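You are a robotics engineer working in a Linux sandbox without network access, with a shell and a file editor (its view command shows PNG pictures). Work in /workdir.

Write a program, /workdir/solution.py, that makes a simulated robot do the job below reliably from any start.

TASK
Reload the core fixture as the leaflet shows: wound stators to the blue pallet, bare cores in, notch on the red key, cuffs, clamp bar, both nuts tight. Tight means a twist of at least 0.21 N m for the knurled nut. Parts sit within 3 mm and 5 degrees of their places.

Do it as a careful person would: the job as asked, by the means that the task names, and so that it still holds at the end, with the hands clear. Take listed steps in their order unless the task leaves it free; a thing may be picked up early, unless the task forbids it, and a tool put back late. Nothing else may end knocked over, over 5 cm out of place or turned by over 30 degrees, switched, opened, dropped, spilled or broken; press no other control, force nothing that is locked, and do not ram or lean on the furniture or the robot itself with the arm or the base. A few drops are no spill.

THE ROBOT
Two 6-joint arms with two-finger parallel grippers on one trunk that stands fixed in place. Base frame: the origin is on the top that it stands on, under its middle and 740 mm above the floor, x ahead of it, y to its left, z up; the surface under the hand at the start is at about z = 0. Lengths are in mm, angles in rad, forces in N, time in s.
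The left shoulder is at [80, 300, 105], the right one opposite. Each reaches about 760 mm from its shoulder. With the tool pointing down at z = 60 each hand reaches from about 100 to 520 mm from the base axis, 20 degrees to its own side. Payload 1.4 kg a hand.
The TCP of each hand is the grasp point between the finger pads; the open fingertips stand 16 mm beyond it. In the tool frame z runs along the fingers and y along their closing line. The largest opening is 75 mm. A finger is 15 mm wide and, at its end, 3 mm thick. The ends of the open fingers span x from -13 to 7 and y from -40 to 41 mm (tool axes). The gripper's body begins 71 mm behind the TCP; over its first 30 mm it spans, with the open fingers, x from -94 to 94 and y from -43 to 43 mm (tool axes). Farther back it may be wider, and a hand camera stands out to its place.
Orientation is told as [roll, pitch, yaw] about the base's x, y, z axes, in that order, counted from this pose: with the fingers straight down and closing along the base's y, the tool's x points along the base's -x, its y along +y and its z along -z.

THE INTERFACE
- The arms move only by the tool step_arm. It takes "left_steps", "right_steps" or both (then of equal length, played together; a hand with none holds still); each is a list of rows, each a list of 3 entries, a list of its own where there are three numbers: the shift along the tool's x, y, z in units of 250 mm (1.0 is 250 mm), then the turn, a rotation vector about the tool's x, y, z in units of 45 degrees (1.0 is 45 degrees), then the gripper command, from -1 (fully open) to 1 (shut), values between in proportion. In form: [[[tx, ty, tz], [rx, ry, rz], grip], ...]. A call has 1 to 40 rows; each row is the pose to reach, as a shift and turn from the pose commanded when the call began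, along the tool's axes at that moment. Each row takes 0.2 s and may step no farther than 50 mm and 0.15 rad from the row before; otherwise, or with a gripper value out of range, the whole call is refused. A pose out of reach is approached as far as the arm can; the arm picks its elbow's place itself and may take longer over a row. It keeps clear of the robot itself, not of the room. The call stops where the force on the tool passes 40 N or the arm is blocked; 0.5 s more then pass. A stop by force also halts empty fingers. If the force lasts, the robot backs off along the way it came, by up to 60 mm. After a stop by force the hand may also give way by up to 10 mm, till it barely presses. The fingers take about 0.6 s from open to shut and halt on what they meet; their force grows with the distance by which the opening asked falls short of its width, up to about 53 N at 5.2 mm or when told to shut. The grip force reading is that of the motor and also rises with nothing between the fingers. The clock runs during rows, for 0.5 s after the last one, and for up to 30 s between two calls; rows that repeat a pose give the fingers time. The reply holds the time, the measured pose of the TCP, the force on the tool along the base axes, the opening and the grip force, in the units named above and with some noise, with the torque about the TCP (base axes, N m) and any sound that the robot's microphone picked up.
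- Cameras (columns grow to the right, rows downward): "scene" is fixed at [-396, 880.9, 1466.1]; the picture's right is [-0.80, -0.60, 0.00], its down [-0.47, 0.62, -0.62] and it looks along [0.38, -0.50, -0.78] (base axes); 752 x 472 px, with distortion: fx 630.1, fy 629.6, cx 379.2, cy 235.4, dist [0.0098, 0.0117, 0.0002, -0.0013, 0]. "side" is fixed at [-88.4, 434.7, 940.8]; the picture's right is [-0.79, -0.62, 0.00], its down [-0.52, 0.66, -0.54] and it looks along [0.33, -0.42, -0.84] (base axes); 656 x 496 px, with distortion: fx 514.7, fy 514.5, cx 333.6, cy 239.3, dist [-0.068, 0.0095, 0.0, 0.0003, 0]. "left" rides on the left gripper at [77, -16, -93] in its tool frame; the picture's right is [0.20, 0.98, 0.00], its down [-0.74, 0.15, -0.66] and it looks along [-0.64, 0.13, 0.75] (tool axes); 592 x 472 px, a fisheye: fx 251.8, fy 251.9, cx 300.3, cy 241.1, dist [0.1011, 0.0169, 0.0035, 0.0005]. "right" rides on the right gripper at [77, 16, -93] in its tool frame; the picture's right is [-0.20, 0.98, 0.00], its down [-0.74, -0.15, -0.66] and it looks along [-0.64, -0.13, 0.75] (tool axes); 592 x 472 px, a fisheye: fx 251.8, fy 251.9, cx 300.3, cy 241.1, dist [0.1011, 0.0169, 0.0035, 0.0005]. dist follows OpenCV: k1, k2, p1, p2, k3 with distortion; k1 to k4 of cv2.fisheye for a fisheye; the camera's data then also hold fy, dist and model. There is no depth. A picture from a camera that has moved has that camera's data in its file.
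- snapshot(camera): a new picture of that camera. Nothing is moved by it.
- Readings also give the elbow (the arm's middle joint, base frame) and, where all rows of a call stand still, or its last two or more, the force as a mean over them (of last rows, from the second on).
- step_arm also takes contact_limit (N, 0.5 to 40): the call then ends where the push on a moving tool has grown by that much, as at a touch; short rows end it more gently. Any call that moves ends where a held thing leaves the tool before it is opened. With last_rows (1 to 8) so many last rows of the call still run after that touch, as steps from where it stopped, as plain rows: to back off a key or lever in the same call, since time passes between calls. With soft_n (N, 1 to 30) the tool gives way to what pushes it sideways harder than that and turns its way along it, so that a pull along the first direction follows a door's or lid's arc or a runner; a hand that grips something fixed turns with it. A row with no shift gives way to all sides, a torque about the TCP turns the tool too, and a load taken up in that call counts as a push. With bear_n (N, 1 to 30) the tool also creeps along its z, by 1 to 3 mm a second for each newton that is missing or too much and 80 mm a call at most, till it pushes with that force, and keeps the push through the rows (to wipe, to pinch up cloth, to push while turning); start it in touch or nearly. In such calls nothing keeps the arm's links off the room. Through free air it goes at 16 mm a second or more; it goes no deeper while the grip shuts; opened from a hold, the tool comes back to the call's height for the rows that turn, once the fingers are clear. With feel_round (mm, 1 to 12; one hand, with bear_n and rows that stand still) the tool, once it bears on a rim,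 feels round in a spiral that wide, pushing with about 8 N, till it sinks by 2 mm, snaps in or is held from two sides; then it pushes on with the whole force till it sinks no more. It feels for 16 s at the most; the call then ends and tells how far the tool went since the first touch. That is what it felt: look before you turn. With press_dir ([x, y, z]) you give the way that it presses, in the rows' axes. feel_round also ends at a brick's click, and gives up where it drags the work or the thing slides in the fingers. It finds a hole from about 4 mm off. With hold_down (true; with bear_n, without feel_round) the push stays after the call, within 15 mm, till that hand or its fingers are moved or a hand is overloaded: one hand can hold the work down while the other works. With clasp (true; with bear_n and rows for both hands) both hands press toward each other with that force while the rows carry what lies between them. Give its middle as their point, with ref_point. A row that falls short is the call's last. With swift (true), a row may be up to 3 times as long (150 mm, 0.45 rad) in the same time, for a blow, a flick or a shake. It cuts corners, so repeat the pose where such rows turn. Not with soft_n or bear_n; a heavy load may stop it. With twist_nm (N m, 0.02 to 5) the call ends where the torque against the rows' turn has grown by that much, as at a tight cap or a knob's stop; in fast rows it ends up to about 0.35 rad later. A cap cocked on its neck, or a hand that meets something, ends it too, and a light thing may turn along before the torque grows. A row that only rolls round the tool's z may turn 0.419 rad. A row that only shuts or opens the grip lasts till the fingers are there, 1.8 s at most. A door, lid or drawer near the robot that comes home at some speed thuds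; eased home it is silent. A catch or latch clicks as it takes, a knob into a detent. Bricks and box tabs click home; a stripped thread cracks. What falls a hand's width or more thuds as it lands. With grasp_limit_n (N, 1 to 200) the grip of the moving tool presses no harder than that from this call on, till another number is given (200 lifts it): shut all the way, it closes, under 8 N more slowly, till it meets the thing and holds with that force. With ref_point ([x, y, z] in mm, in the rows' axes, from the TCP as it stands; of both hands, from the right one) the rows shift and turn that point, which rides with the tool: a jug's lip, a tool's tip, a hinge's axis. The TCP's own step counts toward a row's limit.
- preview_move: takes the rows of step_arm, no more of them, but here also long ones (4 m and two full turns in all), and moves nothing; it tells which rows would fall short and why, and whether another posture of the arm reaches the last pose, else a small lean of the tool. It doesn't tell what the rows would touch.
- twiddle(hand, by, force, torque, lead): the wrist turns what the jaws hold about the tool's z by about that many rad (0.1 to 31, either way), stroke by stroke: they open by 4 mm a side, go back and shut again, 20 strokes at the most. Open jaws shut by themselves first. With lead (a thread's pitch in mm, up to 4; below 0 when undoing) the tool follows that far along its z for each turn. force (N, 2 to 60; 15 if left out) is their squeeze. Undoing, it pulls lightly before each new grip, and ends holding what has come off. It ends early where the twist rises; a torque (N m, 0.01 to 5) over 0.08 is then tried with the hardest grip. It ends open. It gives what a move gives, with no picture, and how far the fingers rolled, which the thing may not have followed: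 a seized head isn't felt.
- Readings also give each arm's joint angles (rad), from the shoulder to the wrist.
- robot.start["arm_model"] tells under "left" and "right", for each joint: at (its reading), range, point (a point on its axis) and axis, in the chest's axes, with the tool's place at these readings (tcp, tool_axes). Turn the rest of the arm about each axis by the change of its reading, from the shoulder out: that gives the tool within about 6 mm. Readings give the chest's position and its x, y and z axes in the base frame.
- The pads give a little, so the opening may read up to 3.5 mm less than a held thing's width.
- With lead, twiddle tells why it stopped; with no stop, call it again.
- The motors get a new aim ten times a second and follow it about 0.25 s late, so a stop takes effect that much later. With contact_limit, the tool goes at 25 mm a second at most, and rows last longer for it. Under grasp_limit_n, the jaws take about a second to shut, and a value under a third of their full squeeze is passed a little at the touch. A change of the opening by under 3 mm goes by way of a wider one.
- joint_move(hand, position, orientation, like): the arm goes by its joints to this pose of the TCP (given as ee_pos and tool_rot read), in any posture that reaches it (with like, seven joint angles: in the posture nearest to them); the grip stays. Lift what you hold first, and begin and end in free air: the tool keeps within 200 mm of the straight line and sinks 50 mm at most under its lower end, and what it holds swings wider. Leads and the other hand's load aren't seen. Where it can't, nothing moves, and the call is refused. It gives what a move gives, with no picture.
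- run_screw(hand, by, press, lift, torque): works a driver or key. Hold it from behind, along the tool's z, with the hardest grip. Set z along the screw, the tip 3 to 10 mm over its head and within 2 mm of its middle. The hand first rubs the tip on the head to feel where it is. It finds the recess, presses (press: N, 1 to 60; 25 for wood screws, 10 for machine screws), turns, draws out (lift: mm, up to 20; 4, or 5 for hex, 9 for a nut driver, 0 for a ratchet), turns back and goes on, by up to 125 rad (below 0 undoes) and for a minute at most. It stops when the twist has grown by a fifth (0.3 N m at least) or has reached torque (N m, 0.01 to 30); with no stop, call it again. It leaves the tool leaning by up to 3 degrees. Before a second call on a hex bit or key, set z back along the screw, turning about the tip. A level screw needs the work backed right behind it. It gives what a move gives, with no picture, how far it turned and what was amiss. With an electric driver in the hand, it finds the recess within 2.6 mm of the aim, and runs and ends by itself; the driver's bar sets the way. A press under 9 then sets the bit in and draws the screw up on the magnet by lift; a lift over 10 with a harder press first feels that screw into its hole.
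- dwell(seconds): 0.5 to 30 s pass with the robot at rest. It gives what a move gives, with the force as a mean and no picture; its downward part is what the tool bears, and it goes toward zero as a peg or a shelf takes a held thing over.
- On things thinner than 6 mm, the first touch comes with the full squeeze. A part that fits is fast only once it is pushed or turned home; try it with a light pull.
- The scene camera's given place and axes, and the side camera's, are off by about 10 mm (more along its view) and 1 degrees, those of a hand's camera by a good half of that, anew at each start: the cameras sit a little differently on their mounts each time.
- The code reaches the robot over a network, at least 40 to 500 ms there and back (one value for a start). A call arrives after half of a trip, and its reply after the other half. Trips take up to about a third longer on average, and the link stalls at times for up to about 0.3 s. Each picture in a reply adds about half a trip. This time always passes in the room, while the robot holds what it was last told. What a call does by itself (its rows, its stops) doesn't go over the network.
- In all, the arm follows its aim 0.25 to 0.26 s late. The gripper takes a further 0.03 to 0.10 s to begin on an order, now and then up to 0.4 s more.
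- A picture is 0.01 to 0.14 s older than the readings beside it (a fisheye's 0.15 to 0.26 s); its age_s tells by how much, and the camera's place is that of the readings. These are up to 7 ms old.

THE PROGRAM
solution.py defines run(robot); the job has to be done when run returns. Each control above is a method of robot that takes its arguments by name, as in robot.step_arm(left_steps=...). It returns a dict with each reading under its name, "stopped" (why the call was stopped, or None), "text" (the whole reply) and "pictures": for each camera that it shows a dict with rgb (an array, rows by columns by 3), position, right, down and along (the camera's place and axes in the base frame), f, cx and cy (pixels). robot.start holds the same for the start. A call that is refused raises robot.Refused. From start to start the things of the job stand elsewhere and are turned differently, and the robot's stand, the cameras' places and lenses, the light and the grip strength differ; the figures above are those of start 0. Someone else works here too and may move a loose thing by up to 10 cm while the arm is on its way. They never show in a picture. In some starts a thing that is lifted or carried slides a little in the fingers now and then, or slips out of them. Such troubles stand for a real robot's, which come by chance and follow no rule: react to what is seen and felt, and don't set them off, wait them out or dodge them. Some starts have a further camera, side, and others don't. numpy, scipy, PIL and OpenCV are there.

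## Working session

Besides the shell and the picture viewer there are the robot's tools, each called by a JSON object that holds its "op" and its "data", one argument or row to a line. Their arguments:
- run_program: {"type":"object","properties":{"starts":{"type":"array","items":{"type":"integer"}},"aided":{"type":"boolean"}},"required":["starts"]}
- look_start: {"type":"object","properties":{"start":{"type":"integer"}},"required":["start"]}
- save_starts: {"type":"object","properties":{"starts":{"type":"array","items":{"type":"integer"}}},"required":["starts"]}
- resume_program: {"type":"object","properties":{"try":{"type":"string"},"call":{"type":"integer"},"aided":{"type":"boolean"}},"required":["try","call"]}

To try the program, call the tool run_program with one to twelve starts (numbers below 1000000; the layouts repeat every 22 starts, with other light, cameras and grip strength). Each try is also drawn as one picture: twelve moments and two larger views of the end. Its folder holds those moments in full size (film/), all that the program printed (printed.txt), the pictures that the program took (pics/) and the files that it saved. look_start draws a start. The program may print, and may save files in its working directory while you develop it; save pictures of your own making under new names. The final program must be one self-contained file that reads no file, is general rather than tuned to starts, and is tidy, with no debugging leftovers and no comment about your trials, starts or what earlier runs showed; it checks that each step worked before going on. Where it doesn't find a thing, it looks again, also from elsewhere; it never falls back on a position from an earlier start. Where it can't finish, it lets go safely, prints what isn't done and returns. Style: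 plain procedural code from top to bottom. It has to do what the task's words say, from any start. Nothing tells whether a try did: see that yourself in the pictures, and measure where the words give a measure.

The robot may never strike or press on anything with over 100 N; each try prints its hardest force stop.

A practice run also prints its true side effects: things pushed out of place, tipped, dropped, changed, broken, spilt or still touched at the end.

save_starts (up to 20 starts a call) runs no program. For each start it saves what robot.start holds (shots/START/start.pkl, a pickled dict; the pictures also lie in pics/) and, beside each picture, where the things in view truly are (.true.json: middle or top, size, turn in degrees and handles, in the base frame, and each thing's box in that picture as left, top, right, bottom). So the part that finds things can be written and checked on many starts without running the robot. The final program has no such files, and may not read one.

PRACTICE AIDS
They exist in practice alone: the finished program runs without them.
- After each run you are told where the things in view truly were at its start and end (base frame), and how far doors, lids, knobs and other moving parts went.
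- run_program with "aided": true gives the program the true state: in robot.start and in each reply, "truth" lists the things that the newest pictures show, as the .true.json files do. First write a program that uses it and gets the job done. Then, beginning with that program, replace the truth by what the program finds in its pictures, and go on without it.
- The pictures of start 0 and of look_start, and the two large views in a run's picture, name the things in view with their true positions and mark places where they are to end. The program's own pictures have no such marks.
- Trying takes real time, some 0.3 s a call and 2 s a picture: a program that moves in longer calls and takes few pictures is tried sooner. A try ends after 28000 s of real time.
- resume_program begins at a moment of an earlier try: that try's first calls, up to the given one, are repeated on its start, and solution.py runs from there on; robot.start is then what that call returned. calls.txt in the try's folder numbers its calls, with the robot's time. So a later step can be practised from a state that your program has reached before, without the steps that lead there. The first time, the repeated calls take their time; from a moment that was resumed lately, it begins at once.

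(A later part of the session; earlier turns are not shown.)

```bash
cd /workdir; cat src/c_vision.py src/d_calib.py
```

```text
# ---------------------------------------------------------------- pictures

def nominal_mount(hand):
    along = unit(np.array([-0.6427, 0.1333 * SIDE[hand], 0.7544]))
    right = np.array([0.2032 * SIDE[hand], 0.9791, 0.0])
    right = unit(right - along * (along @ right))
    return np.array([77.4, -16 * SIDE[hand], -94.0]), np.stack([right, cross(along, right), along], 1)


def project(view, local):
    """Fisheye pixels of points given in the camera's frame."""
    x, y, z = np.moveaxis(local.astype(np.float32), -1, 0)
    fx, fy, cx, cy, k1, k2, k3, k4 = view["lens"]
    radius = np.sqrt(x * x + y * y) + 1e-6
    angle = np.arctan2(radius, z)
    square = angle * angle
    scale = angle * (1 + square * (k1 + square * (k2 + square * (k3 + square * k4)))) / radius
    return np.stack([x * scale * fx + cx, y * scale * fy + cy], -1)


def pixels(view, points):
    return project(view, (points - view["pose"][0]) @ view["pose"][1])


def sample(image, where):
    flat = where.reshape(-1, 2).astype(np.float32)
    grid = np.vstack([flat, np.zeros((512 - len(flat) % 512, 2), np.float32)]).reshape(-1, 512, 2)
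    values = cv2.remap(image, grid, None, cv2.INTER_LINEAR).reshape((-1,) + image.shape[2:])
    return values[:len(flat)].reshape(where.shape[:-1] + image.shape[2:]).astype(np.float32)


def make_view(picture):
    """Edge maps of a picture. An edge is a vector of its strength at twice the angle of its normal."""
    rgb = np.array(picture["rgb"])
    rows, cols = np.ogrid[:rgb.shape[0], :rgb.shape[1]]
    lit = (np.hypot(cols - picture["cx"], rows - picture["cy"]) < 298).astype(np.uint8)
    lit[:2] = lit[-2:] = lit[:, :2] = lit[:, -2:] = 0
    smooth = cv2.GaussianBlur(rgb.astype(np.float32), (0, 0), 0.7)
    gain = 150 / (cv2.GaussianBlur(smooth.mean(2), (0, 0), 2)[..., None] + 0.3 * smooth.mean() + 15)
    gx, gy = (gain * cv2.Sobel(smooth, cv2.CV_32F, *order, scale=1 / 8) for order in ((1, 0), (0, 1)))
    size = np.sqrt((gx * gx + gy * gy).mean(2))[..., None] + 1e-3
    edge = np.dstack([(gx * gx - gy * gy).mean(2), 2 * (gx * gy).mean(2)]) / size
    return dict(rgb=rgb, lit=lit, clear=lit, edge=(edge * 64).astype(np.int16),
                flow=(cv2.GaussianBlur(edge / (size + 4), (0, 0), 2.0) * 1000).astype(np.int16),
                lens=[float(v) for v in (picture["f"], picture["fy"], picture["cx"], picture["cy"], *picture["dist"])])


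def ramp(value, low, high):
    return np.clip((value - low) / (high - low), 0, 1)


def chroma(rgb):
    """Log ratios of red to green and of green to blue."""
    level = np.log(cv2.GaussianBlur(rgb.astype(np.float32), (0, 0), 0.8) + 8)
    return level[..., :2] - level[..., 1:]


def add_colours(view, bench):
    """Maps of how much each pixel looks like each material, judged against the bench's colour."""
    red, yellow = np.moveaxis(chroma(view["rgb"]) - bench, -1, 0)
    level = cv2.blur(view["rgb"].max(2), (3, 3)).astype(np.float32)
    light, glare = level / np.percentile(level[view["clear"] > 0], 60), ramp(level, 240, 252)
    maps = dict(
        blue=ramp(-yellow, 0.12, 0.25),
        copper=ramp(red, 0.1, 0.24) * ramp(yellow - 0.15 * red, -0.03, 0.03) * ramp(1.4 * red - yellow, -0.05, 0.1),
        brass=np.maximum(ramp(yellow, 0.24, 0.4) * ramp(0.65 * yellow - red, 0, 0.08) * ramp(red, -0.08, 0), 0.45 * glare),
        cream=np.maximum(ramp(yellow - 0.5 * abs(red - 0.05), 0.05, 0.11) * ramp(-yellow, -0.36, -0.27)
                         * ramp(yellow - red, 0, 0.04) * ramp(light, 0.5, 0.8), 0.6 * glare),
        red=ramp(red - 2 * np.maximum(yellow, 0), 0.05, 0.45))
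    view.update({name: (255 * values).astype(np.uint8) for name, values in maps.items()})


def finger_points(points, sign, width):
    return points * [1, sign, 1] + [0, sign * width / 2, 0]


def mask_gripper(view, mount):
    """Marks the pixels that the gripper itself covers as not clear."""
    hulls = [finger_points(part, sign, view["width"]) for part in FINGER_PARTS for sign in (1, -1)]
    hulls.append(np.array([(x, y, z) for x, z in ((-94, -58), (8, -68), (8, -150)) for y in (-43, 43)], float))
    covered = np.zeros_like(view["lit"])
    for hull in hulls:
        dense = (hull[:, None, None] + (hull[None, :, None] - hull[:, None, None]) * np.linspace(0, 1, 5)[:, None])
        outline = project(view, carry(invert(mount), dense.reshape(-1, 3)))
        cv2.fillConvexPoly(covered, cv2.convexHull(outline.astype(np.int32)), 1)
    view["clear"] = view["lit"] & (1 - cv2.dilate(covered, np.ones((7, 7), np.uint8)))


def placed_edges(pose, edges):
    return carry(pose, edges[:, :3]), edges[:, 3:] @ np.swapaxes(pose[1], -1, -2)


def placed_solids(pose, solids):
    """Solids as rows of their middle, their sizes and their axes."""
    solids = np.array(solids, float)
    return np.hstack([carry(pose, solids[:, :3]), solids[:, 3:], np.tile(pose[1].ravel(), (len(solids), 1))])


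def hidden(points, eye, solids, skin=0.5):
    """Which points lie behind one of the solids, seen from the eye."""
    boxes, tubes = solids[solids[:, 6] == 0], solids[solids[:, 6] > 0]
    start, ray = (np.einsum("pbi,bij->pbj", vectors - boxes[:, :3], boxes[:, 8:].reshape(-1, 3, 3))
                  for vectors in (points[:, None], eye[None, None]))
    low, high = np.sort([(sign * (boxes[:, 3:6] - skin) - start) / (ray - start + 1e-7) for sign in (1, -1)], 0)
    boxed = (np.maximum(low.max(-1), 0) < np.minimum(high.min(-1), 1)).any(1)
    half, outer, inner, axis = tubes[:, 5] - skin, tubes[:, 6] - skin, tubes[:, 7], tubes[:, 10::3]
    start, ray = points[:, None] - tubes[:, :3], (eye - points)[:, None]
    start_z, ray_z = (start * axis).sum(-1), (ray * axis).sum(-1) + 1e-7
    low, high = np.clip(np.sort([(-half - start_z) / ray_z, (half - start_z) / ray_z], 0), 0, 1)
    a = (ray * ray).sum(-1) - ray_z**2 + 1e-9
    b = (start * ray).sum(-1) - start_z * ray_z
    c = (start * start).sum(-1) - start_z**2
    least, first, last = (c + t * (2 * b + a * t) for t in (np.clip(-b / a, low, high), low, high))
    walled = (np.maximum(first, last) > (inner + skin)**2) | (inner == 0)
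    return boxed | ((high > low) & (least < outer**2) & walled).any(1)


def across(tangent):
    """What to multiply an edge vector with to get its strength along this tangent."""
    x, y = tangent[..., 0], tangent[..., 1]
    return np.stack([y * y - x * x, -2 * x * y], -1) / (x * x + y * y + 1e-12)[..., None]


def match_edges(view, points, tangents, centre, reach):
    """Looks for the edges within some pixels of where they should be.

    Gives the normal equations for a shift and a turn about the centre, and how many points are
    in sight and how many of them lie on an edge.
    """
    spots = pixels(view, points)
    seen = sample(view["clear"], spots) > 0
    if seen.sum() < 4:
        return np.zeros((6, 6)), np.zeros(6), 0, 0.0
    points, tangents, spots = points[seen], tangents[seen], spots[seen]
    slope = (pixels(view, points[:, None] + 0.25 * np.eye(3)) - spots[:, None]) * 4
    along = (slope * tangents[..., None]).sum(1)
    normal = unit(along[:, ::-1] * [1, -1])
    steps = np.arange(-int(5 * reach) - 1, int(5 * reach) + 2) * 0.5
    edge = sample(view["edge"], spots[:, None] + steps[:, None] * normal[:, None]) / 64
    strength = np.maximum(2 * (edge * across(along)[:, None]).sum(-1) - norm(edge), 0)
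    before, at, after = strength[:, :-2], strength[:, 1:-1], strength[:, 2:]
    merit = (at >= before) * (at > after) * at / (at + 5) * np.exp(-0.5 * (steps[1:-1] / reach)**2)
    best = np.arange(len(points)), merit.argmax(1)
    before, at, after = before[best], at[best], after[best]
    offset = steps[1:-1][best[1]] + 0.25 * (before - after) / np.minimum(before - 2 * at + after, -1e-6)
    trust = (merit[best] > 0) * at**2 / (at**2 + 9)
    offset = np.where(trust > 0, offset, 0)
    weight = trust / (1 + (2 * offset / reach)**2) / reach**2
    gain = (slope * normal[:, None]).sum(-1)
    rows = np.hstack([gain, cross(points - centre, gain)])
    return (rows.T * weight) @ rows, (rows.T * weight) @ offset, len(points), (trust * np.exp(-offset**2 / 2)).sum()


def edge_merit(view, poses, probes):
    """For many poses: how well each probe lies along an edge of the picture."""
    points, tangents = placed_edges([part.astype(np.float32) for part in compose(invert(view["pose"]), poses)],
                                    probes.astype(np.float32))
    spots = project(view, points)
    merit = (sample(view["flow"], spots) * across(project(view, points + tangents) - spots)).sum(-1) / 1000
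    return merit * sample(view["clear"], spots)


def evolve(merit, poses, spread, rounds, size=400):
    """The best pose found by varying the better ones less and less. The spread is a 6 x 6 factor."""
    random = np.random.default_rng(0)
    scores = np.concatenate([merit((poses[0][k:k + 2000], poses[1][k:k + 2000]))
                             for k in range(0, len(poses[0]), 2000)])
    for k in range(rounds):
        best = np.argsort(-scores)[:max(4, int(size / 8 * 0.7**k))]
        parents = np.resize(best, size)
        young = nudge((poses[0][parents], poses[1][parents]), random.normal(size=(size, 6)) @ spread.T * 0.75**k)
        poses = [np.concatenate([old[best], new]) for old, new in zip(poses, young)]
        scores = np.concatenate([scores[best], merit(young)])
    return (poses[0][scores.argmax()], poses[1][scores.argmax()]), scores.max()


# ---------------------------------------------------------------- calibration

# One Gaussian belief holds six numbers each for an arm's joint offsets, their play, their passing errors,
# the camera's place on the gripper and the place of the arm's foot, and then where the two stands are.
ARM_INDEX = {"right": 0, "left": 30}
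OFFSET, PLAY, PASSING, MOUNT, FOOT = range(0, 30, 6)
STAND_INDEX = {"fixture": 60, "pallet": 63}
PASSING_ERROR = 0.002
TRUST = 0.3
FLEX = np.array([0, 2, 1, 10, 10, 0]) * 1e-6
GRIPPER_MIDDLE, GRIPPER_WEIGHT = np.array([-30.0, 0.0, -110.0]), 10.0
belief = {}


def foot_point(hand):
    return np.array([60, 300 * SIDE[hand], 0])


def reset_belief():
    arm_mean = np.r_[np.zeros(6), [-0.0012] * 6, np.zeros(16), -0.018, 0]
    arm_spread = np.r_[[0.035] * 6, [0.0012] * 6, [PASSING_ERROR] * 6, [0.7] * 3, [0.0025] * 3, 2, 3, 2, 0.004, 0.004, 0]
    shared = np.vstack([np.vstack([np.zeros((FOOT, 6)), lever(foot_point(hand))]) for hand in HANDS] + [np.zeros((6, 6))])
    belief["mean"] = np.r_[arm_mean, arm_mean, 245, -40, 0, 280, -330, 0]
    belief["cov"] = (np.diag(np.r_[arm_spread, arm_spread, 25, 130, 0.07, 100, 200, 0.3]**2 + 1e-10)
                     + shared * np.array([0, 0, 3, 0.006, 0.009, 0])**2 @ shared.T)
    belief["joints"] = {hand: np.zeros(6) for hand in HANDS}
    belief["stands"] = ["fixture"]


def arm_numbers(hand, first):
    return belief["mean"][ARM_INDEX[hand] + first:][:6]


def stand_pose(name):
    x, y, yaw = belief["mean"][STAND_INDEX[name]:][:3]
    return np.array([x, y, 0.0]), turn(2, yaw)


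def mount_pose(hand):
    return nudge(nominal_mount(hand), arm_numbers(hand, MOUNT))


def readings_pose(hand):
    """The frame in which an arm's readings are given."""
    return compose(nudge((foot_point(hand), np.eye(3)), arm_numbers(hand, FOOT)), (-foot_point(hand), np.eye(3)))


def forward(hand, q):
    """The tool's pose at one or many sets of true joint angles, and a point and the axis of each joint."""
    frame, (tool, points, axes) = readings_pose(hand), chain(hand, q)
    return compose(frame, tool), carry(frame, points), axes @ frame[1].T


def inverse(hand, pose):
    return chain_angles(hand, compose(invert(readings_pose(hand)), pose))


def jacobian(hand, q, point):
    """How a point of the tool frame shifts, and the tool turns, as each joint turns."""
    tool, points, axes = forward(hand, q)
    return np.vstack([cross(axes, tool[0] + tool[1] @ point - points).T, axes.T])


def joint_error(hand, q, way, load):
    """True less read joint angles, given the way in which each joint moved last and the weight in the hand."""
    weight = GRIPPER_WEIGHT + load
    flex = FLEX * weight * jacobian(hand, q, GRIPPER_MIDDLE * GRIPPER_WEIGHT / weight)[2]
    return arm_numbers(hand, OFFSET) + arm_numbers(hand, PLAY) * way + arm_numbers(hand, PASSING) - flex


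def corrected(hand, joints, way, load):
    return joints + joint_error(hand, joints + arm_numbers(hand, OFFSET), way, load)


def aim_view(view):
    """Sets the view's tool and camera poses from its joint readings."""
    hand = view["hand"]
    view["tool"], view["points"], view["axes"] = forward(hand, corrected(hand, view["joints"], view["way"], view["load"]))
    view["pose"] = compose(view["tool"], mount_pose(hand))


def stand_basis(view, name, centre):
    """How a stand seems to shift at the centre, and to turn, for a change of each number of the belief."""
    joints = np.vstack([cross(view["axes"], centre - view["points"]).T, view["axes"].T])
    mount = lever(centre - view["pose"][0]) @ np.kron(np.eye(2), view["tool"][1])
    foot = lever(centre - foot_point(view["hand"]))
    basis = np.zeros((6, len(belief["mean"])))
    basis[:, ARM_INDEX[view["hand"]]:][:, :30] = -np.hstack([joints, joints * view["way"], joints, mount, foot])
    basis[:, STAND_INDEX[name]:][:, :3] = lever(centre - stand_pose(name)[0])[:, [0, 1, 5]]
    return basis


def fit_mount(hand, views):
    """Finds the camera's place on the gripper from the outline of the open fingers."""
    view = dict(views[0], pose=nominal_mount(hand))
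    for key in ("edge", "flow"):
        view[key] = np.mean([v[key] for v in views], 0, dtype=np.float32)
    chains = [finger_points(np.array(chain), sign, view["width"])
              for sign, finger in zip((-SIDE[hand], SIDE[hand]), FINGER_EDGES) for chain in finger]
    edges = np.vstack([path(chain, 2.0) for chain in chains])
    factor = np.zeros((6, 6))
    factor[:3, :3], factor[3:, 3:] = view["pose"][1] * [7, 7, 16], 0.01 * np.eye(3)
    poses = nudge((np.zeros(3), np.eye(3)), np.random.default_rng(0).normal(size=(32000, 6)) * [1, 1, 1, 0, 0, 0] @ factor.T)
    (shift, _), _ = evolve(lambda poses: edge_merit(view, poses, edges[::2]).sum(1), poses, np.diag([1.5] * 3 + [0] * 3), 6)
    step, prior = np.r_[-shift, 0, 0, 0], np.linalg.inv(factor @ factor.T)
    for reach in (3, 2, 2, 1.5, 1, 1, 1):
        view["pose"] = nudge(nominal_mount(hand), step)
        info, pull, seen, hits = match_edges(view, edges[:, :3], edges[:, 3:], view["pose"][0], reach)
        step -= np.linalg.solve(info + prior, pull + prior @ step)
    arm_numbers(hand, MOUNT)[:] = step
    return hits / max(seen, 1)


def shown_edges(view, name, solids):
    """The points and tangents of a stand's edges that a view should show."""
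    cover = np.vstack([solids] + [placed_solids(stand_pose(other), SHAPES[other]["solids"]) for other in belief["stands"]])
    edges = np.hstack(placed_edges(stand_pose(name), SHAPES[name]["edges"]))
    edges = edges[sample(view["clear"], pixels(view, edges[:, :3])) > 0]
    return edges[~hidden(edges[:, :3], view["pose"][0], cover)]


def search_stands(view, probes, count):
    """The middle of some edge points and its pose in the camera's frame, searched as far as the belief leaves it open."""
    centre = probes[:, :3].mean(0)
    basis, probes = stand_basis(view, "fixture", centre), probes - np.r_[centre, 0, 0, 0]
    factor = np.linalg.cholesky(1.5 * basis @ belief["cov"] @ basis.T + np.diag([3, 3, 3, 0.008, 0.008, 0.008])**2)
    poses = nudge((centre, np.eye(3)), np.random.default_rng(0).normal(size=(count, 6)) @ factor.T)
    spread = np.minimum(0.5 * norm(factor), [3, 3, 5, 0.03, 0.03, 0.02])
    pose, _ = evolve(lambda poses: edge_merit(view, poses, probes).sum(1), poses, np.diag(spread), 7, min(400, count // 8))
    return centre, compose(invert(view["pose"]), pose)


def fit_belief(view, solids, found=None):
    """The belief that fits the stands' edges best, starting at a found pose or else at the present belief."""
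    start, prior = belief["mean"], np.linalg.inv(belief["cov"])
    fixture = stand_pose("fixture")
    for reach in (0, 0, 0) * bool(found) + (3, 2, 1.5, 1, 1):
        info, pull, seen, hits = prior.copy(), prior @ (start - belief["mean"]), 0, 0
        for name in belief["stands"] if reach else ["fixture"]:
            if reach:
                edges, centre = shown_edges(view, name, solids), stand_pose(name)[0]
                weight, push, count, good = match_edges(view, edges[:, :3], edges[:, 3:], centre, reach)
                seen, hits = seen + count, hits + good
            else:
                centre, rot = compose(compose(stand_pose(name), invert(fixture)), (found[0], np.eye(3)))
                weight = np.diag([10, 10, 3, 1e4, 1e5, 1e5])
                push = weight @ difference(compose(view["pose"], found[1]), (centre, rot))
            basis = stand_basis(view, name, centre)
            info, pull = info + TRUST * basis.T @ weight @ basis, pull + TRUST * basis.T @ push
        belief["mean"] = belief["mean"] + np.linalg.solve(info, pull)
        aim_view(view)
    mean, belief["mean"] = belief["mean"], start
    aim_view(view)
    return dict(mean=mean, info=info, seen=seen, hits=hits, surprise=(mean - start) @ prior @ (mean - start))


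def localise(view, solids=np.zeros((0, 17)), wide=0, keep=True):
    """Corrects the belief by the fixture and the pallet in a view. Gives how many edge points fit."""
    hand, fade = view["hand"], np.ones(len(belief["mean"]))
    fade[ARM_INDEX[hand] + PASSING:][:6] = 0.9 * np.exp(-norm(view["joints"] - belief["joints"][hand]))
    belief["joints"][hand] = view["joints"]
    belief["mean"] = belief["mean"] * fade
    belief["cov"] = belief["cov"] * np.outer(fade, fade) + np.diag(1 - fade**2) * PASSING_ERROR**2
    aim_view(view)
    if wide:
        probes = np.hstack(placed_edges(stand_pose("fixture"), SHAPES["fixture"]["probes"]))
        fit = fit_belief(view, solids, search_stands(view, probes, wide))
    else:
        fit = fit_belief(view, solids)
        probes = np.vstack([shown_edges(view, name, solids) for name in belief["stands"]])
        if len(probes) > 80 and fit["hits"] < 0.7 * fit["seen"]:
            other = fit_belief(view, solids, search_stands(view, probes[::1 + len(probes) // 170], 1600))
            fit = max(fit, other, key=lambda option: option["hits"] - option["surprise"])
    view["fit"] = (fit["seen"], fit["hits"], fit["surprise"])
    good = fit["hits"] > max(25, 0.4 * fit["seen"]) + fit["surprise"]
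    if good and keep:
        belief.update(mean=fit["mean"], cov=np.linalg.inv(fit["info"]))
        aim_view(view)
    return fit["hits"] * good


def calibrate(views):
    """Calibrates both arms from the survey's views, the one that shows the fixture best first."""
    for hand in HANDS:
        own = [view for view in views if view["hand"] == hand]
        if fit_mount(hand, [view for view in own if view["width"] > 70]) < 0.6:
            return False
        for view in own:
            mask_gripper(view, mount_pose(hand))
            aim_view(view)
    for hand in HANDS:
        facing = [view for view in views if view["hand"] == hand and abs(view["tool"][0][1]) < 190]
        hits = [localise(view, wide=12000, keep=False) for view in facing]
        if max(hits) < 200 or not localise(facing[np.argmax(hits)], wide=12000):
            return False
        for k in np.argsort(hits)[-2::-1]:
            localise(facing[k], wide=3200)
    return True
```

```bash
cd /workdir; cat src/e_parts.py
```

```text
# ---------------------------------------------------------------- finding the parts

WANTED = {"stator": 4, "core": 4, "cuff": 4, "bar": 1, "nut": 2}
CELL = 2.0
BENCH = np.dstack(np.meshgrid(np.arange(-30, 690, CELL), np.arange(-780, 780, CELL), [0.0], indexing="ij"))
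NO_SOLIDS = np.zeros((0, 17))
ANGLES = np.radians(np.arange(0, 360, 2.5))


def outline(shape, spacing, side=0.12):
    """A round part's edges for an eye on its x side. The side is its radius over the eye's distance."""
    across_x, across_y = side, np.sqrt(1 - side**2)
    return np.vstack([circle(r, z, spacing=spacing) for r, z in shape["rings"]]
                     + [path([(r * across_x, sign * r * across_y, z) for z in ends], spacing)
                        for r, *ends in shape["walls"] for sign in (1, -1)])


def prepare_shapes():
    """For each round part: coloured patches, and how much of them and of its edges shows from each side."""
    for shape in SHAPES.values():
        if "rings" not in shape:
            continue
        rows = [np.zeros((0, 6))]
        for _, _, z, _, _, half, outer, inner in shape["solids"][shape["painted"]]:
            width = (outer - inner) / 2
            for r, height, outward, upward in ((outer, z, 2 * half, 0), (inner, z, -2 * half, 0),
                                               *[(inner + k * width, z + sign * half, 0, sign * width)
                                                 for k in (0.5, 1.5) for sign in (1, -1)]):
                ring = circle(r, height, spacing=10)
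                normal = outward * cross(ring[:, 3:], UP) + upward * UP
                rows.append(np.hstack([ring[:, :3], normal * 2 * np.pi * r / len(ring)]))
        shape["patches"], shape["probes"] = np.vstack(rows), outline(shape, 8)
        solids = placed_solids((np.zeros(3), np.eye(3)), shape["solids"])
        shape["patch_share"], shape["probe_share"] = [], []
        for angle in np.linspace(0, np.pi, 37):
            sight = np.array([np.sin(angle), 0, np.cos(angle)])
            shape["patch_share"].append(np.maximum(shape["patches"][:, 3:] @ sight, 0)
                                        * ~hidden(shape["patches"][:, :3], 220 * sight, solids))
            shape["probe_share"].append(norm(cross(shape["probes"][:, 3:], sight))
                                        * ~hidden(shape["probes"][:, :3], 220 * sight, solids))


def facing(poses, eye):
    """Round parts turned about their axes till their x faces the eye, and the angle of sight's index."""
    axis, sight = poses[1][..., 2], unit(eye - poses[0] + 1e-3)
    lift = np.clip((axis * sight).sum(-1), -1, 1)
    x = unit(sight - lift[..., None] * axis)
    return (poses[0], np.stack([x, cross(axis, x), axis], -1)), np.rint(np.arccos(lift) * 36 / np.pi).astype(int)


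def colour_share(kind, view, poses):
    """The areas of a round part that show its colour in a view, and that should."""
    shape = SHAPES[kind]
    turned, index = facing(poses, view["pose"][0])
    spots = pixels(view, carry(turned, shape["patches"][:, :3]))
    area = np.array(shape["patch_share"])[index] * sample(view["clear"], spots)
    return (area * sample(view[shape["colour"]], spots)).sum(-1) / 255, area.sum(-1)


def part_merit(kind, views, poses):
    shape, merit = SHAPES[kind], 0
    for view in views:
        if "rings" not in shape:
            merit += edge_merit(view, poses, shape["probes"]).sum(1)
            continue
        turned, index = facing(poses, view["pose"][0])
        merit += (edge_merit(view, turned, shape["probes"]) * np.array(shape["probe_share"])[index]).sum(1)
        if shape["colour"]:
            coloured, whole = colour_share(kind, view, poses)
            merit += np.maximum(coloured - 0.4 * whole, 0.2 * (coloured - 0.4 * whole)) / 25
    return merit


def fit_part(kind, pose, views, solids=NO_SOLIDS, spread=(3, 3, 3, 0.08, 0.08, 0.08), start=None):
    """Fits a part that is thought to be at a pose to the views. Gives its pose and the share of its edges found."""
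    shape, prior = SHAPES[kind], np.diag(1 / np.array(spread, float)**2)
    step = difference(start or pose, pose)
    for reach in (2.5, 2, 1.5, 1, 1):
        now, info, pull, seen, hits = nudge(pose, step), prior, -prior @ step, 0, 0
        cover = np.vstack([solids, placed_solids(now, shape["solids"])])
        for view in views:
            eye = view["pose"][0]
            if "rings" in shape:
                side = shape["walls"][0][0] / max(norm(cross(eye - now[0], now[1][:, 2])), 40)
                points, tangents = placed_edges(facing(now, eye)[0], outline(shape, 2.0, side))
            else:
                points, tangents = placed_edges(now, shape["edges"])
            shown = ~hidden(points, eye, cover)
            weight, push, count, good = match_edges(view, points[shown], tangents[shown], now[0], reach)
            info, pull, seen, hits = info + 0.3 * weight, pull + 0.3 * push, seen + count, hits + good
        step = step + np.linalg.solve(info, pull)
    return nudge(pose, step), hits / max(seen, 40)


def sight_of(view, centre, radius, solids):
    """How well a view shows a ball: the share of it in clear sight, less from afar."""
    points = centre + circle(radius, 0, spacing=99)[:, :3] * np.tile([[1], [0.4]], (6, 1))
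    shown = (sample(view["clear"], pixels(view, points)) > 0) & ~hidden(points, view["pose"][0], solids)
    return shown.mean()**2 * min(1, 250 / norm(view["pose"][0] - centre))**2


def votes(views, colour, level):
    """A map of the bench: how much the views agree on a colour, or else on a core's twelve slots."""
    offsets = np.arange(-13, 14) * CELL
    ring = np.hypot(*np.meshgrid(offsets, offsets))
    slots = np.exp(12j * np.arctan2(*np.meshgrid(offsets, offsets))) * ramp(-abs(ring - 20.5), -4.5, -2.5)
    total, weights, points = 0, 0.02, (BENCH + level * UP).astype(np.float32)
    for view in views:
        local = (points - view["pose"][0].astype(np.float32)) @ view["pose"][1].astype(np.float32)
        spots, distance = project(view, local), norm(local)
        weight = sample(view["clear"], spots) * (300 * (view["pose"][0][2] - level) / distance**2)**2
        if colour:
            value = sample(view[colour], spots) / 255
        else:
            grey = np.log(sample(view["rgb"][..., 1], spots) + 8)
            value = np.hypot(*[cv2.filter2D(grey, -1, part) for part in (slots.real, slots.imag)]) / 25
        total, weights = total + weight * value, weights + weight
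    return (total / weights).astype(np.float32)


def peaks(values, count, gap, least):
    """The bench points with the highest values, at least a gap apart."""
    values, found = values.copy(), []
    while len(found) < count and values.max() > least:
        row, col = np.unravel_index(values.argmax(), values.shape)
        found.append(BENCH[row, col])
        cv2.circle(values, (int(col), int(row)), int(gap / CELL), 0, -1)
    return found


def scatter(centre, shifts, tilt, count):
    """Random poses round a point, tilted by up to some angle and turned any way."""
    random = np.random.default_rng(0)
    rot = turn(2, random.uniform(0, 2 * np.pi, count)) @ turn(1, tilt * random.uniform(0, 1, count))
    return centre + random.normal(size=(count, 3)) * shifts, rot


def best_views(views, centre, radius, solids):
    sights = np.array([sight_of(view, centre + 10 * UP, radius, solids) for view in views])
    return [views[k] for k in np.argsort(-sights)[:4] if sights[k] > max(0.1, 0.25 * sights.max())]


def polar_levels(view, pose, radii, height):
    """Log colours on rings round a part's axis, at each 2.5 degrees, and whether they are in clear sight."""
    points = turn(2, ANGLES)[:, None, :, 0] * radii[:, None] + height * UP
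    spots = pixels(view, carry(pose, points))
    return np.log(sample(view["rgb"], spots) + 8), sample(view["clear"], spots)


def red_mark(pose, views):
    """The angle round a core at which its red tooth is, and how clearly that shows."""
    redness = 0
    for view in views:
        levels, clear = polar_levels(view, pose, np.array([19.5, 21, 22.5, 24, 25]), 12.5)
        red = (levels @ [1, -0.5, -0.5]).mean(1)
        redness += clear.min(1) * (red - np.median(red)) / len(views)
    near = (redness.argmax() + np.arange(-4, 5)) % len(ANGLES)
    weights = np.maximum(redness[near] - 0.3 * redness.max(), 0)
    return np.angle((weights * np.exp(1j * ANGLES[near])).sum()), redness.max()


def lead_marks(pose, view):
    """How clearly the arc of coloured leads shows on the upper end of a stator."""
    levels, clear = polar_levels(view, pose, np.arange(15.5, 24, 0.5), 23.5)
    green = levels @ [-1, 2, -1]
    return median_filter((green[:, 4:] - green[:, :-4]) * clear[:, 2:-2], (25, 1), mode="wrap").max()


def quality(kind, pose, views, edges, least=0.0):
    """From 0 to 1: how well a fitted part agrees with the views. Missing colour lowers it, down to a least share."""
    if kind == "bar":
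        return edges
    if kind == "core":
        return edges * (0.6 + 0.4 * ramp(red_mark(pose, views)[1], 0.04, 0.12))
    coloured, whole = np.sum([colour_share(kind, view, pose) for view in views], 0)
    return edges * np.clip(coloured / (0.65 * whole + 1e-9), least, 1)


def headed(kind, pose, views, before):
    """A pose turned about its axis: a core's so that x is at its notch, another round part's as it was before."""
    if kind == "core":
        return pose[0], pose[1] @ turn(2, red_mark(pose, views)[0])
    return pose if kind == "bar" else (pose[0], pose[1] @ turn(2, heading_of(compose(invert(pose), before))))


def levelled(kind, pose, score, views, solids, least):
    """The part standing level on the bench, if that fits the views about as well as its pose does."""
    rest = SHAPES[kind]["rest"]
    if tilt_of(pose) > 0.4 or pose[0][2] > rest + 9:
        return pose, score
    level = np.r_[pose[0][:2], rest + 0.5], turn(2, heading_of(pose))
    start, _ = evolve(lambda poses: part_merit(kind, views, poses),
                      nudge(level, np.random.default_rng(0).normal(size=(200, 6)) * [3, 3, 1.5, 0, 0, 0]),
                      np.diag([1, 1, 0.5, 0, 0, 0]), 3, 60)
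    level, edges = fit_part(kind, level, views, solids, (9, 9, 1.5, 0.004, 0.004, 0.05), start)
    fit = quality(kind, level, views, edges, least)
    return (level, max(score, fit)) if fit > score - 0.06 else (pose, score)


def search_part(kind, centre, views, solids, shifts=(4, 4, 5)):
    """The pose of a round part near a point, and how well it fits."""
    shape = SHAPES[kind]
    views = best_views(views, centre, shape["solids"][0][6], solids)
    if not views:
        return None, 0

    def merit(poses):
        return part_merit(kind, views, poses) - len(views) * np.maximum(shape["rest"] - 2 - poses[0][:, 2], 0)

    poses = scatter(centre, shifts, {"stator": 1.6, "core": 0.3}.get(kind, 0.7), 1000)
    pose, _ = evolve(merit, poses, np.diag([2.5, 2.5, 3, 0.15, 0.15, 0.15]), 8, 200)
    pose, edges = fit_part(kind, pose, views, solids)
    pose, score = levelled(kind, pose, quality(kind, pose, views, edges), views, solids, 0)
    return headed(kind, pose, views, pose), score


def track_part(kind, pose, views, solids, spread, least):
    """The pose of a part near where it is thought to be, and how well it fits."""
    spread = np.array(spread, float)

    def merit(poses):
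        return part_merit(kind, views, poses) - 0.4 * ((difference(poses, pose) / spread)**2).sum(1)

    steps = np.random.default_rng(0).normal(size=(600, 6)) * spread
    start, _ = evolve(merit, nudge(pose, steps), np.diag(spread / 2), 6, 150)
    found, edges = fit_part(kind, pose, views, solids, spread, start)
    return headed(kind, found, views, pose), quality(kind, found, views, edges, least)


def search_flat(kind, centre, views, shifts, heading, lean=0.0):
    """The pose of a flat-standing thing near a point, by its edges. The heading is a range of angles."""
    random = np.random.default_rng(0)
    poses = (centre + random.normal(size=(1500, 3)) * [*shifts, 0],
             turn(2, random.uniform(*heading, 1500)) @ turn(1, lean))
    return evolve(lambda poses: part_merit(kind, views, poses), poses, np.diag([3, 3, 0, 0, 0, 0.025]), 6, 150)


def blob(values):
    """The middle and the heading of the long axis of the biggest patch on a map of the bench."""
    _, labels, stats, _ = cv2.connectedComponentsWithStats((values > 0.5).astype(np.uint8))
    if len(stats) < 2 or stats[1:, 4].max() * CELL**2 < 3000:
        return None, 0
    points = BENCH[labels == 1 + stats[1:, 4].argmax()]
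    axis = np.linalg.eigh(np.cov(points[:, :2].T))[1][:, 1]
    return points.mean(0), np.arctan2(axis[1], axis[0])


# ---------------------------------------------------------------- what is where

world = {}


def solids_of(kind, pose):
    return placed_solids(pose, SHAPES[kind]["solids"])


def seat_pose(seat):
    kind, number = seat
    return compose(stand_pose(SHAPES[kind]["stand"]), (SHAPES[kind]["seats"][number], np.eye(3)))


def all_solids(without=None):
    """Everything that stands on the bench, but for one part and what is in a hand."""
    parts = [part for part in world["parts"] if part is not without and not part["hand"]]
    return np.vstack([world["fixed"]] + [solids_of(name, stand_pose(name)) for name in belief["stands"]]
                     + [solids_of(part["kind"], part["pose"]) for part in parts])


def distances(points, solids, reach=1e9):
    """For sets of points: how near each set comes to each solid. Solids beyond the reach are left out."""
    points = points.astype(np.float32)
    flat = points.reshape(-1, 3)
    low, high = flat.min(0, initial=np.inf), flat.max(0, initial=-np.inf)
    for solid in solids.astype(np.float32):
        axes = solid[8:].reshape(3, 3)
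        extent = abs(axes) @ (solid[3:6] + solid[6] * np.array([1, 1, 0])) + reach
        if (solid[:3] - extent < high).all() and (solid[:3] + extent > low).all():
            x, y, z = abs(axes.T @ (flat - solid[:3]).T) - solid[3:6, None]
            side = np.hypot(np.maximum(x, 0), np.maximum(y, 0)) + np.minimum(np.maximum(x, y), 0)
            side = np.maximum(side - solid[6], solid[7] - side) if solid[7] else side - solid[6]
            gap = np.hypot(np.maximum(side, 0), np.maximum(z, 0)) + np.minimum(np.maximum(side, z), 0)
            yield gap.reshape(points.shape[:-1])


def nearest(points, solids, reach=150):
    least = np.full(points.shape[:-1], reach, np.float32)
    for gaps in distances(points, solids, reach):
        np.minimum(least, gaps, out=least)
    return least


def parts_of(kind):
    return [part for part in world["parts"] if part["kind"] == kind]


def doubt(point):
    """How much better than usual a find has to fit: far from the fixture, or where one has proved false."""
    aside = abs(point[1] - stand_pose("fixture")[0][1])
    return 0.5 * ramp(aside, 520, 610) + 0.12 * sum(norm(point - ghost) < 20 for ghost in world["ghosts"])


def find_bar(views, solids):
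    centre, heading = blob(votes(views, "brass", SHAPES["bar"]["level"]))
    if centre is None or not (views := best_views(views, centre, 60, solids)):
        return None, 0
    pose, _ = search_flat("bar", centre, views, (12, 12), heading - np.pi / 2 + np.array([-0.08, 0.08]))
    return fit_part("bar", pose, views, solids, (3, 3, 1, 0.01, 0.01, 0.03))


def masked(view, parts):
    """A view in which these parts count as not in clear sight."""
    clear = view["clear"].copy()
    for part in parts:
        corners = pixels(view, carry(part["pose"], 1.1 * hull_points(part["kind"])))
        cv2.fillConvexPoly(clear, cv2.convexHull(corners.astype(np.int32)), 0)
    return dict(view, clear=clear)


def find_round_parts(kind, views, solids):
    shape, radius = SHAPES[kind], SHAPES[kind]["solids"][0][6]
    alike = [part for part in world["parts"] if SHAPES[part["kind"]]["colour"] == shape["colour"]]
    values = votes([masked(view, alike) for view in views], shape["colour"], shape["level"])
    if shape["colour"]:
        values[values > 0.05] *= nearest(BENCH[values > 0.05] + 5 * UP, world["fixed"]) > 5
        values = cv2.GaussianBlur(values, (0, 0), 0.6 * radius / CELL)
    centres = peaks(values, WANTED[kind] + 3, 1.6 * radius, 0.14 if shape["colour"] else 0.4)
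    return [search_part(kind, centre + (shape["rest"] + 4) * UP, views, solids) for centre in centres
            if all(norm((centre - part["pose"][0])[:2]) > 1.3 * radius for part in parts_of(kind))]


def discover(kind, views):
    """Adds the parts of a kind that the views show and that aren't known yet."""
    found = [find_bar(views, all_solids())] if kind == "bar" else find_round_parts(kind, views, all_solids())
    ranked = sorted([(score - doubt(pose[0]), pose) for pose, score in found if pose], key=lambda item: -item[0])
    for score, pose in ranked:
        apart = all(norm(pose[0] - part["pose"][0]) > 0.65 * SHAPES[kind]["width"] for part in parts_of(kind))
        if score > 0.3 and apart and len(parts_of(kind)) < WANTED[kind]:
            world["parts"].append(dict(kind=kind, pose=pose, score=score, seat=None, hand=None, misses=0, sure=False,
                                       faulty=False))


def find_pallet(views):
    centre, _ = blob(votes(views, "blue", 8))
    if centre is None or not (views := best_views(views, centre, 50, NO_SOLIDS)):
        return False
    pose, _ = search_flat("pallet", centre, views, (4, 4), (-np.pi / 4, np.pi / 4))
    index = STAND_INDEX["pallet"] + np.arange(3)
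    belief["mean"][index] = *pose[0][:2], heading_of(pose)
    belief["cov"][index, index] = np.array([3, 3, 0.03])**2
    belief["stands"].append("pallet")
    return fit_part("pallet", pose, views)[1] > 0.35


def find_leaflet(views):
    """The leaflet's board as an obstacle, if one stands beyond the fixture."""
    centre = stand_pose("fixture")[0] + [280, 50, 5]
    views = best_views(views, centre - [60, 0, 0], 110, NO_SOLIDS)
    poses = [search_flat("leaflet", centre + [0, shift, 0], views, (30, 50), (-0.2, 0.2), 0.528) for shift in (-80, 80)]
    pose, merit = max(poses, key=lambda item: item[1])
    return solids_of("leaflet", pose) if merit > 12 else NO_SOLIDS


def map_clutter(views):
    """How far each point of the bench is from anything unknown that shows edges in every view."""
    least = np.full(BENCH.shape[:2], 1e4, np.float32)
    for view in views:
        spots = pixels(view, BENCH + 10 * UP)
        energy = sample(cv2.dilate(norm(view["flow"].astype(np.float32)), np.ones((5, 5))), spots)
        near = (sample(view["clear"], spots) > 0) & (norm(BENCH - view["pose"][0]) < 520)
        least[near] = np.minimum(least, energy)[near]
    busy = least > 170
    busy[busy] = nearest(BENCH[busy] + 8 * UP, all_solids()) > 12
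    world["room"] = cv2.distanceTransform((~busy).astype(np.uint8), cv2.DIST_L2, 5) * CELL


def room_at(points):
    return sample(world["room"], ((points - BENCH[0, 0]) / CELL)[..., 1::-1])


def map_bench(views):
    """Calibrates the arms and finds the stands, the obstacles and the parts."""
    if not calibrate(views):
        return False
    world.update(parts=[], ghosts=[], fixed=placed_solids((np.zeros(3), np.eye(3)), ROBOT_SOLIDS))
    for hand in HANDS:
        own = [view for view in views if view["hand"] == hand]
        world[hand] = np.median([np.median(chroma(view["rgb"])[view["clear"] > 0][::9], 0) for view in own], 0)
    for view in views:
        aim_view(view)
        add_colours(view, world[view["hand"]])
    if not find_pallet(views):
        return False
    belief["cov"] *= 2
    for view in views:
        localise(view)
    dots = [sum(sample(view["red"], pixels(view, carry(stand_pose("fixture"), NESTS + [x, 0, 38]))).sum()
                for view in views) for x in (32.5, -32.5)]
    belief["mean"][STAND_INDEX["fixture"] + 2] += np.pi * (dots[1] > dots[0])
    world["fixed"] = np.vstack([world["fixed"], find_leaflet(views)])
    for kind in WANTED:
        discover(kind, views)
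    map_clutter(views)
    return True
```

```bash
cd /workdir; cat src/f_motion.py
```

```text
# ---------------------------------------------------------------- moving the arms

FRICTION = np.array([0.004, 0.008, 0.014, 0.0105, 0.0095, 0.011])
FRICTION_BY_REACH = np.array([0, 2.8, 0, 6, 15, 0]) * 1e-5
STIFFNESS = np.array([80, 80, 80, 10, 10, 10]) * 1000.0
TUCKED = np.array([0.0, -0.1, 1.65, 1.3, np.pi / 2, 0.0])
PARKED = TUCKED - [0.8, 0, 0, 0, 0, 0]
arms = {}


def note_readings(reply):
    for hand in HANDS:
        rot = Rotation.from_euler("xyz", reply[hand + "_tool_rot"]).as_matrix() @ TOOL_DOWN
        arms[hand].update(joints=chain_angles(hand, (np.array(reply[hand + "_ee_pos"]), rot)),
                          width=reply[hand + "_gripper_width"])


def reset_arms(robot):
    """An arm's aim is its commanded joint angles, its way how each joint moved last, from -1 to 1."""
    for hand in HANDS:
        arms[hand] = dict(way=np.zeros(6), opening=75, part=None, hold=None, adrift=True, blocked=[])
    note_readings(robot.start)
    for arm in arms.values():
        arm["aim"] = arm["joints"]


def load_of(hand):
    return SHAPES[arms[hand]["part"]["kind"]]["weight"] if arms[hand]["part"] else 0.0


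def true_joints(hand):
    return corrected(hand, arms[hand]["joints"], arms[hand]["way"], load_of(hand))


def tool_pose(hand):
    return forward(hand, true_joints(hand))[0]


def sag(hand, q):
    """What the joints have to be told beyond their place to bear the held part."""
    return jacobian(hand, q, np.zeros(3))[2] * load_of(hand) / STIFFNESS


def friction(hand, q):
    """What the joints have to be told beyond their place to move at all."""
    return FRICTION + FRICTION_BY_REACH * abs(jacobian(hand, q, GRIPPER_MIDDLE)[2])


def joint_room(hand, q):
    """How far the joints are from their limits and the elbow from being straight."""
    q = q - arm_numbers(hand, OFFSET)
    room = np.minimum(q - JOINT_LOW, JOINT_HIGH - q).min(-1)
    return np.nan_to_num(np.minimum(room, q[..., 2] - 0.45), nan=-1.0)


def body_room(hand, q):
    """How far the gripper is from where the robot stops it short of its own body."""
    mirror, (tool, points, axes) = np.array([1, -SIDE[hand], 1]), chain(hand, q - arm_numbers(hand, OFFSET))
    balls, shoulder, elbow = carry(tool, GUARD_BALLS[:, :3] * mirror), points[..., 1:2, :], points[..., 2:3, :]
    upper_arm = shoulder, elbow - 28 * cross(axes[..., 1:2, :], unit(elbow - shoulder)), 45
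    gaps = []
    for start, end, radius in [(rod[:3] * mirror, rod[3:6] * mirror, rod[6]) for rod in GUARD_RODS] + [upper_arm]:
        share = np.clip(((balls - start) * (end - start)).sum(-1) / norm(end - start)**2, 0, 1)
        gaps.append(norm(balls - start - share[..., None] * (end - start)) - GUARD_BALLS[:, 3] - radius)
    return np.nan_to_num(np.min(gaps, (0, -1)), nan=-99)


def back_off(robot, hand):
    """Shifts a gripper that was stopped short of the robot's own body a little away from it."""
    arm, (position, rot) = arms[hand], tool_pose(hand)
    shifts = 15 * unit(np.mgrid[-1:2, -1:2, 0:2].reshape(3, -1).T + 0.1 * UP)
    rooms = body_room(hand, inverse(hand, (position + shifts, np.tile(rot, (len(shifts), 1, 1)))))
    for shift in shifts[np.argsort(-rooms)[:10:2]]:
        reply = robot.step_arm(**{hand + "_steps": [[(shift @ rot / 250).tolist(), [0, 0, 0], 1 - arm["opening"] / 37.5]]})
        note_readings(reply)
        if "out of reach" not in reply["text"]:
            break


def command(robot, hand, aims, pace=30, **options):
    """Plays joint aims in rows no longer than the pace. Gives the reply, or None if the arm was stopped."""
    arm, rows = arms[hand], []
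    for start, end in zip([arm["aim"]] + aims, aims):
        (places, rots), _, _ = chain(hand, np.linspace(start, end, 9))
        swing = norm(to_vector(rots[1:] @ np.swapaxes(rots[:-1], 1, 2))).max()
        rows += list(np.linspace(start, end, 2 + int(8 * max(norm(np.diff(places, axis=0)).max() / pace, swing / 0.14)))[1:])
    rows.append(rows[-1])
    for chunk in np.array_split(rows, 1 + len(rows) // 40):
        shifts, rots = compose(invert(chain(hand, arm["aim"])[0]), chain(hand, chunk)[0])
        steps = [[shift.tolist(), spin.tolist(), float(1 - arm["opening"] / 37.5)]
                 for shift, spin in zip(shifts / 250, to_vector(rots) / (np.pi / 4))]
        reply = robot.step_arm(**{hand + "_steps": steps}, **options)
        note_readings(reply)
        arm["aim"] = chunk[-1]
        if reply["stopped"] or "out of reach" in reply["text"]:
            if "would meet" in reply["text"]:
                back_off(robot, hand)
            arm["blocked"].append(aims[-1])
            for halted in arms.values() if reply["stopped"] else [arm]:
                halted.update(aim=halted["joints"], adrift=True)
            return None
    return reply


def aims_for(hand, route):
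    """Joint aims that make up for the joints' errors, their friction and the load along a route."""
    arm, aims = arms[hand], []
    for start, end in zip([true_joints(hand)] + route, route):
        arm["way"] = np.clip(arm["way"] + (end - start) / 0.004, -1, 1)
        aims.append(end - joint_error(hand, end, arm["way"], load_of(hand)) + friction(hand, end) * arm["way"] + sag(hand, end))
    return aims


def follow(robot, hand, route, pace=30, **options):
    return command(robot, hand, aims_for(hand, route), pace, **options)


def wrist_step(hand, hold, goal):
    """The turns of the shoulder and the wrist that bring a held thing to a goal's place and heading."""
    now = compose(tool_pose(hand), hold)
    error = np.r_[goal[0] - now[0], 100 * to_vector(goal[1] @ now[1].T)[2]]
    gains = jacobian(hand, true_joints(hand), hold[0])[[0, 1, 2, 5]] * [0, 1, 0, 1, 1, 1] * [[1], [1], [1], [100]]
    return np.linalg.solve(gains.T @ gains + 100 * np.eye(6), gains.T @ error)


def steer(robot, hand, hold, goal, least):
    """Corrects what is left after a move. The light joints do it, each if it is off by more than its least."""
    arm, push = arms[hand], np.full(6, 0.85)
    for _ in range(5):
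        step, before = wrist_step(hand, hold, goal), arm["joints"]
        step[abs(step) < least] = 0
        if not step.any():
            return True
        arm["way"] = np.clip(arm["way"] + step / 0.004, -1, 1)
        if not command(robot, hand, [before + step + np.sign(step) * push * friction(hand, before) + sag(hand, before)]):
            return False
        push = np.where(abs(arm["joints"] - before) < 0.3 * abs(step), push + 0.2, 0.85)
    return True


def set_opening(robot, hand, opening):
    arms[hand]["opening"] = opening
    command(robot, hand, [arms[hand]["aim"]] * 3)
    return arms[hand]["width"]


def regain_aim(robot, hand):
    """After a stop the commanded pose is known only roughly. This sets it anew, in free air."""
    arm = arms[hand]
    position, rot = chain(hand, arm["aim"])[0]
    try:
        note_readings(robot.joint_move(hand=hand, position=position.tolist(),
                                       orientation=Rotation.from_matrix(rot @ TOOL_DOWN).as_euler("xyz").tolist()))
        arm["adrift"] = False
    except robot.Refused:
        pass


def lifted(hand, q, height):
    """Joint angles with the tool higher, and leaning outward as far as the arm needs for that."""
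    (position, rot), _, axes = forward(hand, q)
    leans, upward = np.arange(0, 0.9, 0.02)[:, None], unit(UP - rot[2, 1] * rot[:, 1])
    options = np.vstack([inverse(hand, (position + height * upward, from_vector(-leans * axes[1]) @ rot)), q])
    return options[np.argmax(np.minimum(joint_room(hand, options), min(0.06, joint_room(hand, q))))]


def gripper_points(hand, width):
    """Points on the fingers, the gripper's body, the camera and the wrist, in the tool frame."""
    finger = []
    for z in (16, 9, 0, -13, -26, -39, -52):
        back = z - 19
        finger += [(x, np.interp(z, (-52, -13, 16), (24, 7, 2)), z) for x in np.linspace(back, 8, 2 - back // 14)]
        finger.append((back, 0, z))
    body = [(x, y, z) for x, z in ((-94, -58), (-62, -58), (-26, -66), (8, -66), (-94, -101)) for y in (-43, 0, 43)]
    camera = [(x, y - 16 * SIDE[hand], z) for x, z in ((40, -95), (65, -82), (88, -82), (108, -100), (108, -125))
              for y in (-20, 0, 20)]
    wrist = [circle(42, z, WRIST[0], spacing=99)[::2, :3] for z in (-130, -180, -240)]
    return np.vstack([finger_points(np.array(finger), sign, width) for sign in (1, -1)] + [body, camera] + wrist)


def hull_points(kind):
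    """Points on the outside of a part."""
    return np.vstack([(circle(outer, z + sign * half, spacing=16) if outer else rectangle(x, y, z + sign * half, 16))[:, :3]
                      for _, _, z, x, y, half, outer, _ in SHAPES[kind]["solids"] for sign in (1, -1)])


def crowding(hand, route, points, solids):
    """A cost for the length of a route and for how near the points on the tool come to things."""
    steps = np.vstack([np.linspace(a, b, 2 + int(abs(b - a) @ [12, 12, 10, 7, 5, 4]))[1:] for a, b in zip(route, route[1:])])
    places = carry(forward(hand, steps)[0], points)
    gaps = np.minimum(nearest(places, solids, 30), places[..., 2] - 25 * (room_at(places) < 15)).min(1)
    return (np.maximum(24 - np.minimum(gaps, body_room(hand, steps) + 8), 0)**2).sum() / 20 + len(steps) / 5


def travel(robot, hand, goal, opening=None):
    """Takes the arm to these joint angles over whatever is in between."""
    arm = arms[hand]
    if arm["adrift"]:
        regain_aim(robot, hand)
    start, arm["opening"] = true_joints(hand), arm["opening"] if opening is None else opening
    points, solids = gripper_points(hand, max(arm["width"], arm["opening"])), all_solids()
    if arm["part"]:
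        points = np.vstack([points, carry(arm["hold"], hull_points(arm["part"]["kind"]))])
    routes = [[start, goal]]
    for height, tuck in ((30, 0), (60, 0), (95, 0), (40, 0.35), (80, 0.35), (40, 0.7), (80, 0.7), (60, 1)):
        first, last = lifted(hand, start, height), lifted(hand, goal, height)
        inner = [q + tuck * (TUCKED - q) * [0, 1, 1, 1, 1, 0] for q in (first, last)]
        routes.append([start, first, *inner[:2 * bool(tuck)], last, goal])
    return follow(robot, hand, min(routes, key=lambda route: crowding(hand, route, points, solids))[1:])


def park(robot, hand):
    if abs(true_joints(hand)[:4] - PARKED[:4]).max() > 0.15:
        travel(robot, hand, PARKED)


def take_turn(robot, hand, goal, opening):
    """Has the other arm make way, then takes this one to the joint angles."""
    park(robot, HANDS[1 - HANDS.index(hand)])
    return travel(robot, hand, goal, opening)


def rise(robot, hand, height):
    q = true_joints(hand)
    return follow(robot, hand, [lifted(hand, q, share * height) for share in (0.3, 0.6, 1)], 12)


def take_view(robot, hand):
    arm = arms[hand]
    view = make_view(robot.snapshot(camera=hand)["pictures"][hand])
    view.update(hand=hand, joints=arm["joints"], way=arm["way"], load=load_of(hand), width=arm["width"])
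    return view


def look(robot, hand):
    """A new view from a hand's camera, which also keeps the arm's calibration true."""
    arm, view = arms[hand], take_view(robot, hand)
    mask_gripper(view, mount_pose(hand))
    add_colours(view, world[hand])
    held = solids_of(arm["part"]["kind"], compose(tool_pose(hand), arm["hold"])) if arm["part"] else NO_SOLIDS
    view["hits"] = localise(view, np.vstack([held] + [solids_of(part["kind"], part["pose"])
                                                      for part in world["parts"] if not part["hand"]]))
    for part in world["parts"]:
        if part["seat"]:
            part["pose"] = seat_pose(part["seat"])
    return view


# The survey's tool poses for the right arm: bearing and distance from its foot, height, roll, sideways lean.
SURVEY = [(-0.5, 270, 200, -1.9, 0.4), (0.0, 350, 230, -1.9, 0.4), (0.55, 300, 210, -1.9, 0.4), (1.0, 270, 200, -1.9, 0.4),
          (1.1, 250, 200, 1.9, -0.4), (0.5, 330, 230, 1.9, -0.4), (-0.15, 370, 230, 1.9, -0.4), (-0.7, 330, 230, 1.9, -0.4)]


def survey(robot):
    """Views of the whole bench from high up, by one arm after the other."""
    views = []
    reset_belief()
    for hand in HANDS:
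        arms[hand]["opening"] = 75
        follow(robot, hand, [lifted(hand, true_joints(hand), 70)])
        regain_aim(robot, hand)
        follow(robot, hand, [PARKED])
    for hand in HANDS:
        mirror = -SIDE[hand]
        for bearing, distance, height, roll, lean in SURVEY:
            swing = turn(2, mirror * bearing)
            pose = (swing @ [distance, 0, height] + [60, -300 * mirror, 0],
                    swing @ turn(1, -0.3) @ turn(0, mirror * lean) @ turn(2, mirror * roll) @ TOOL_DOWN)
            follow(robot, hand, [inverse(hand, pose)], 40)
            views.append(take_view(robot, hand))
        follow(robot, hand, [PARKED], 40)
    return views
```

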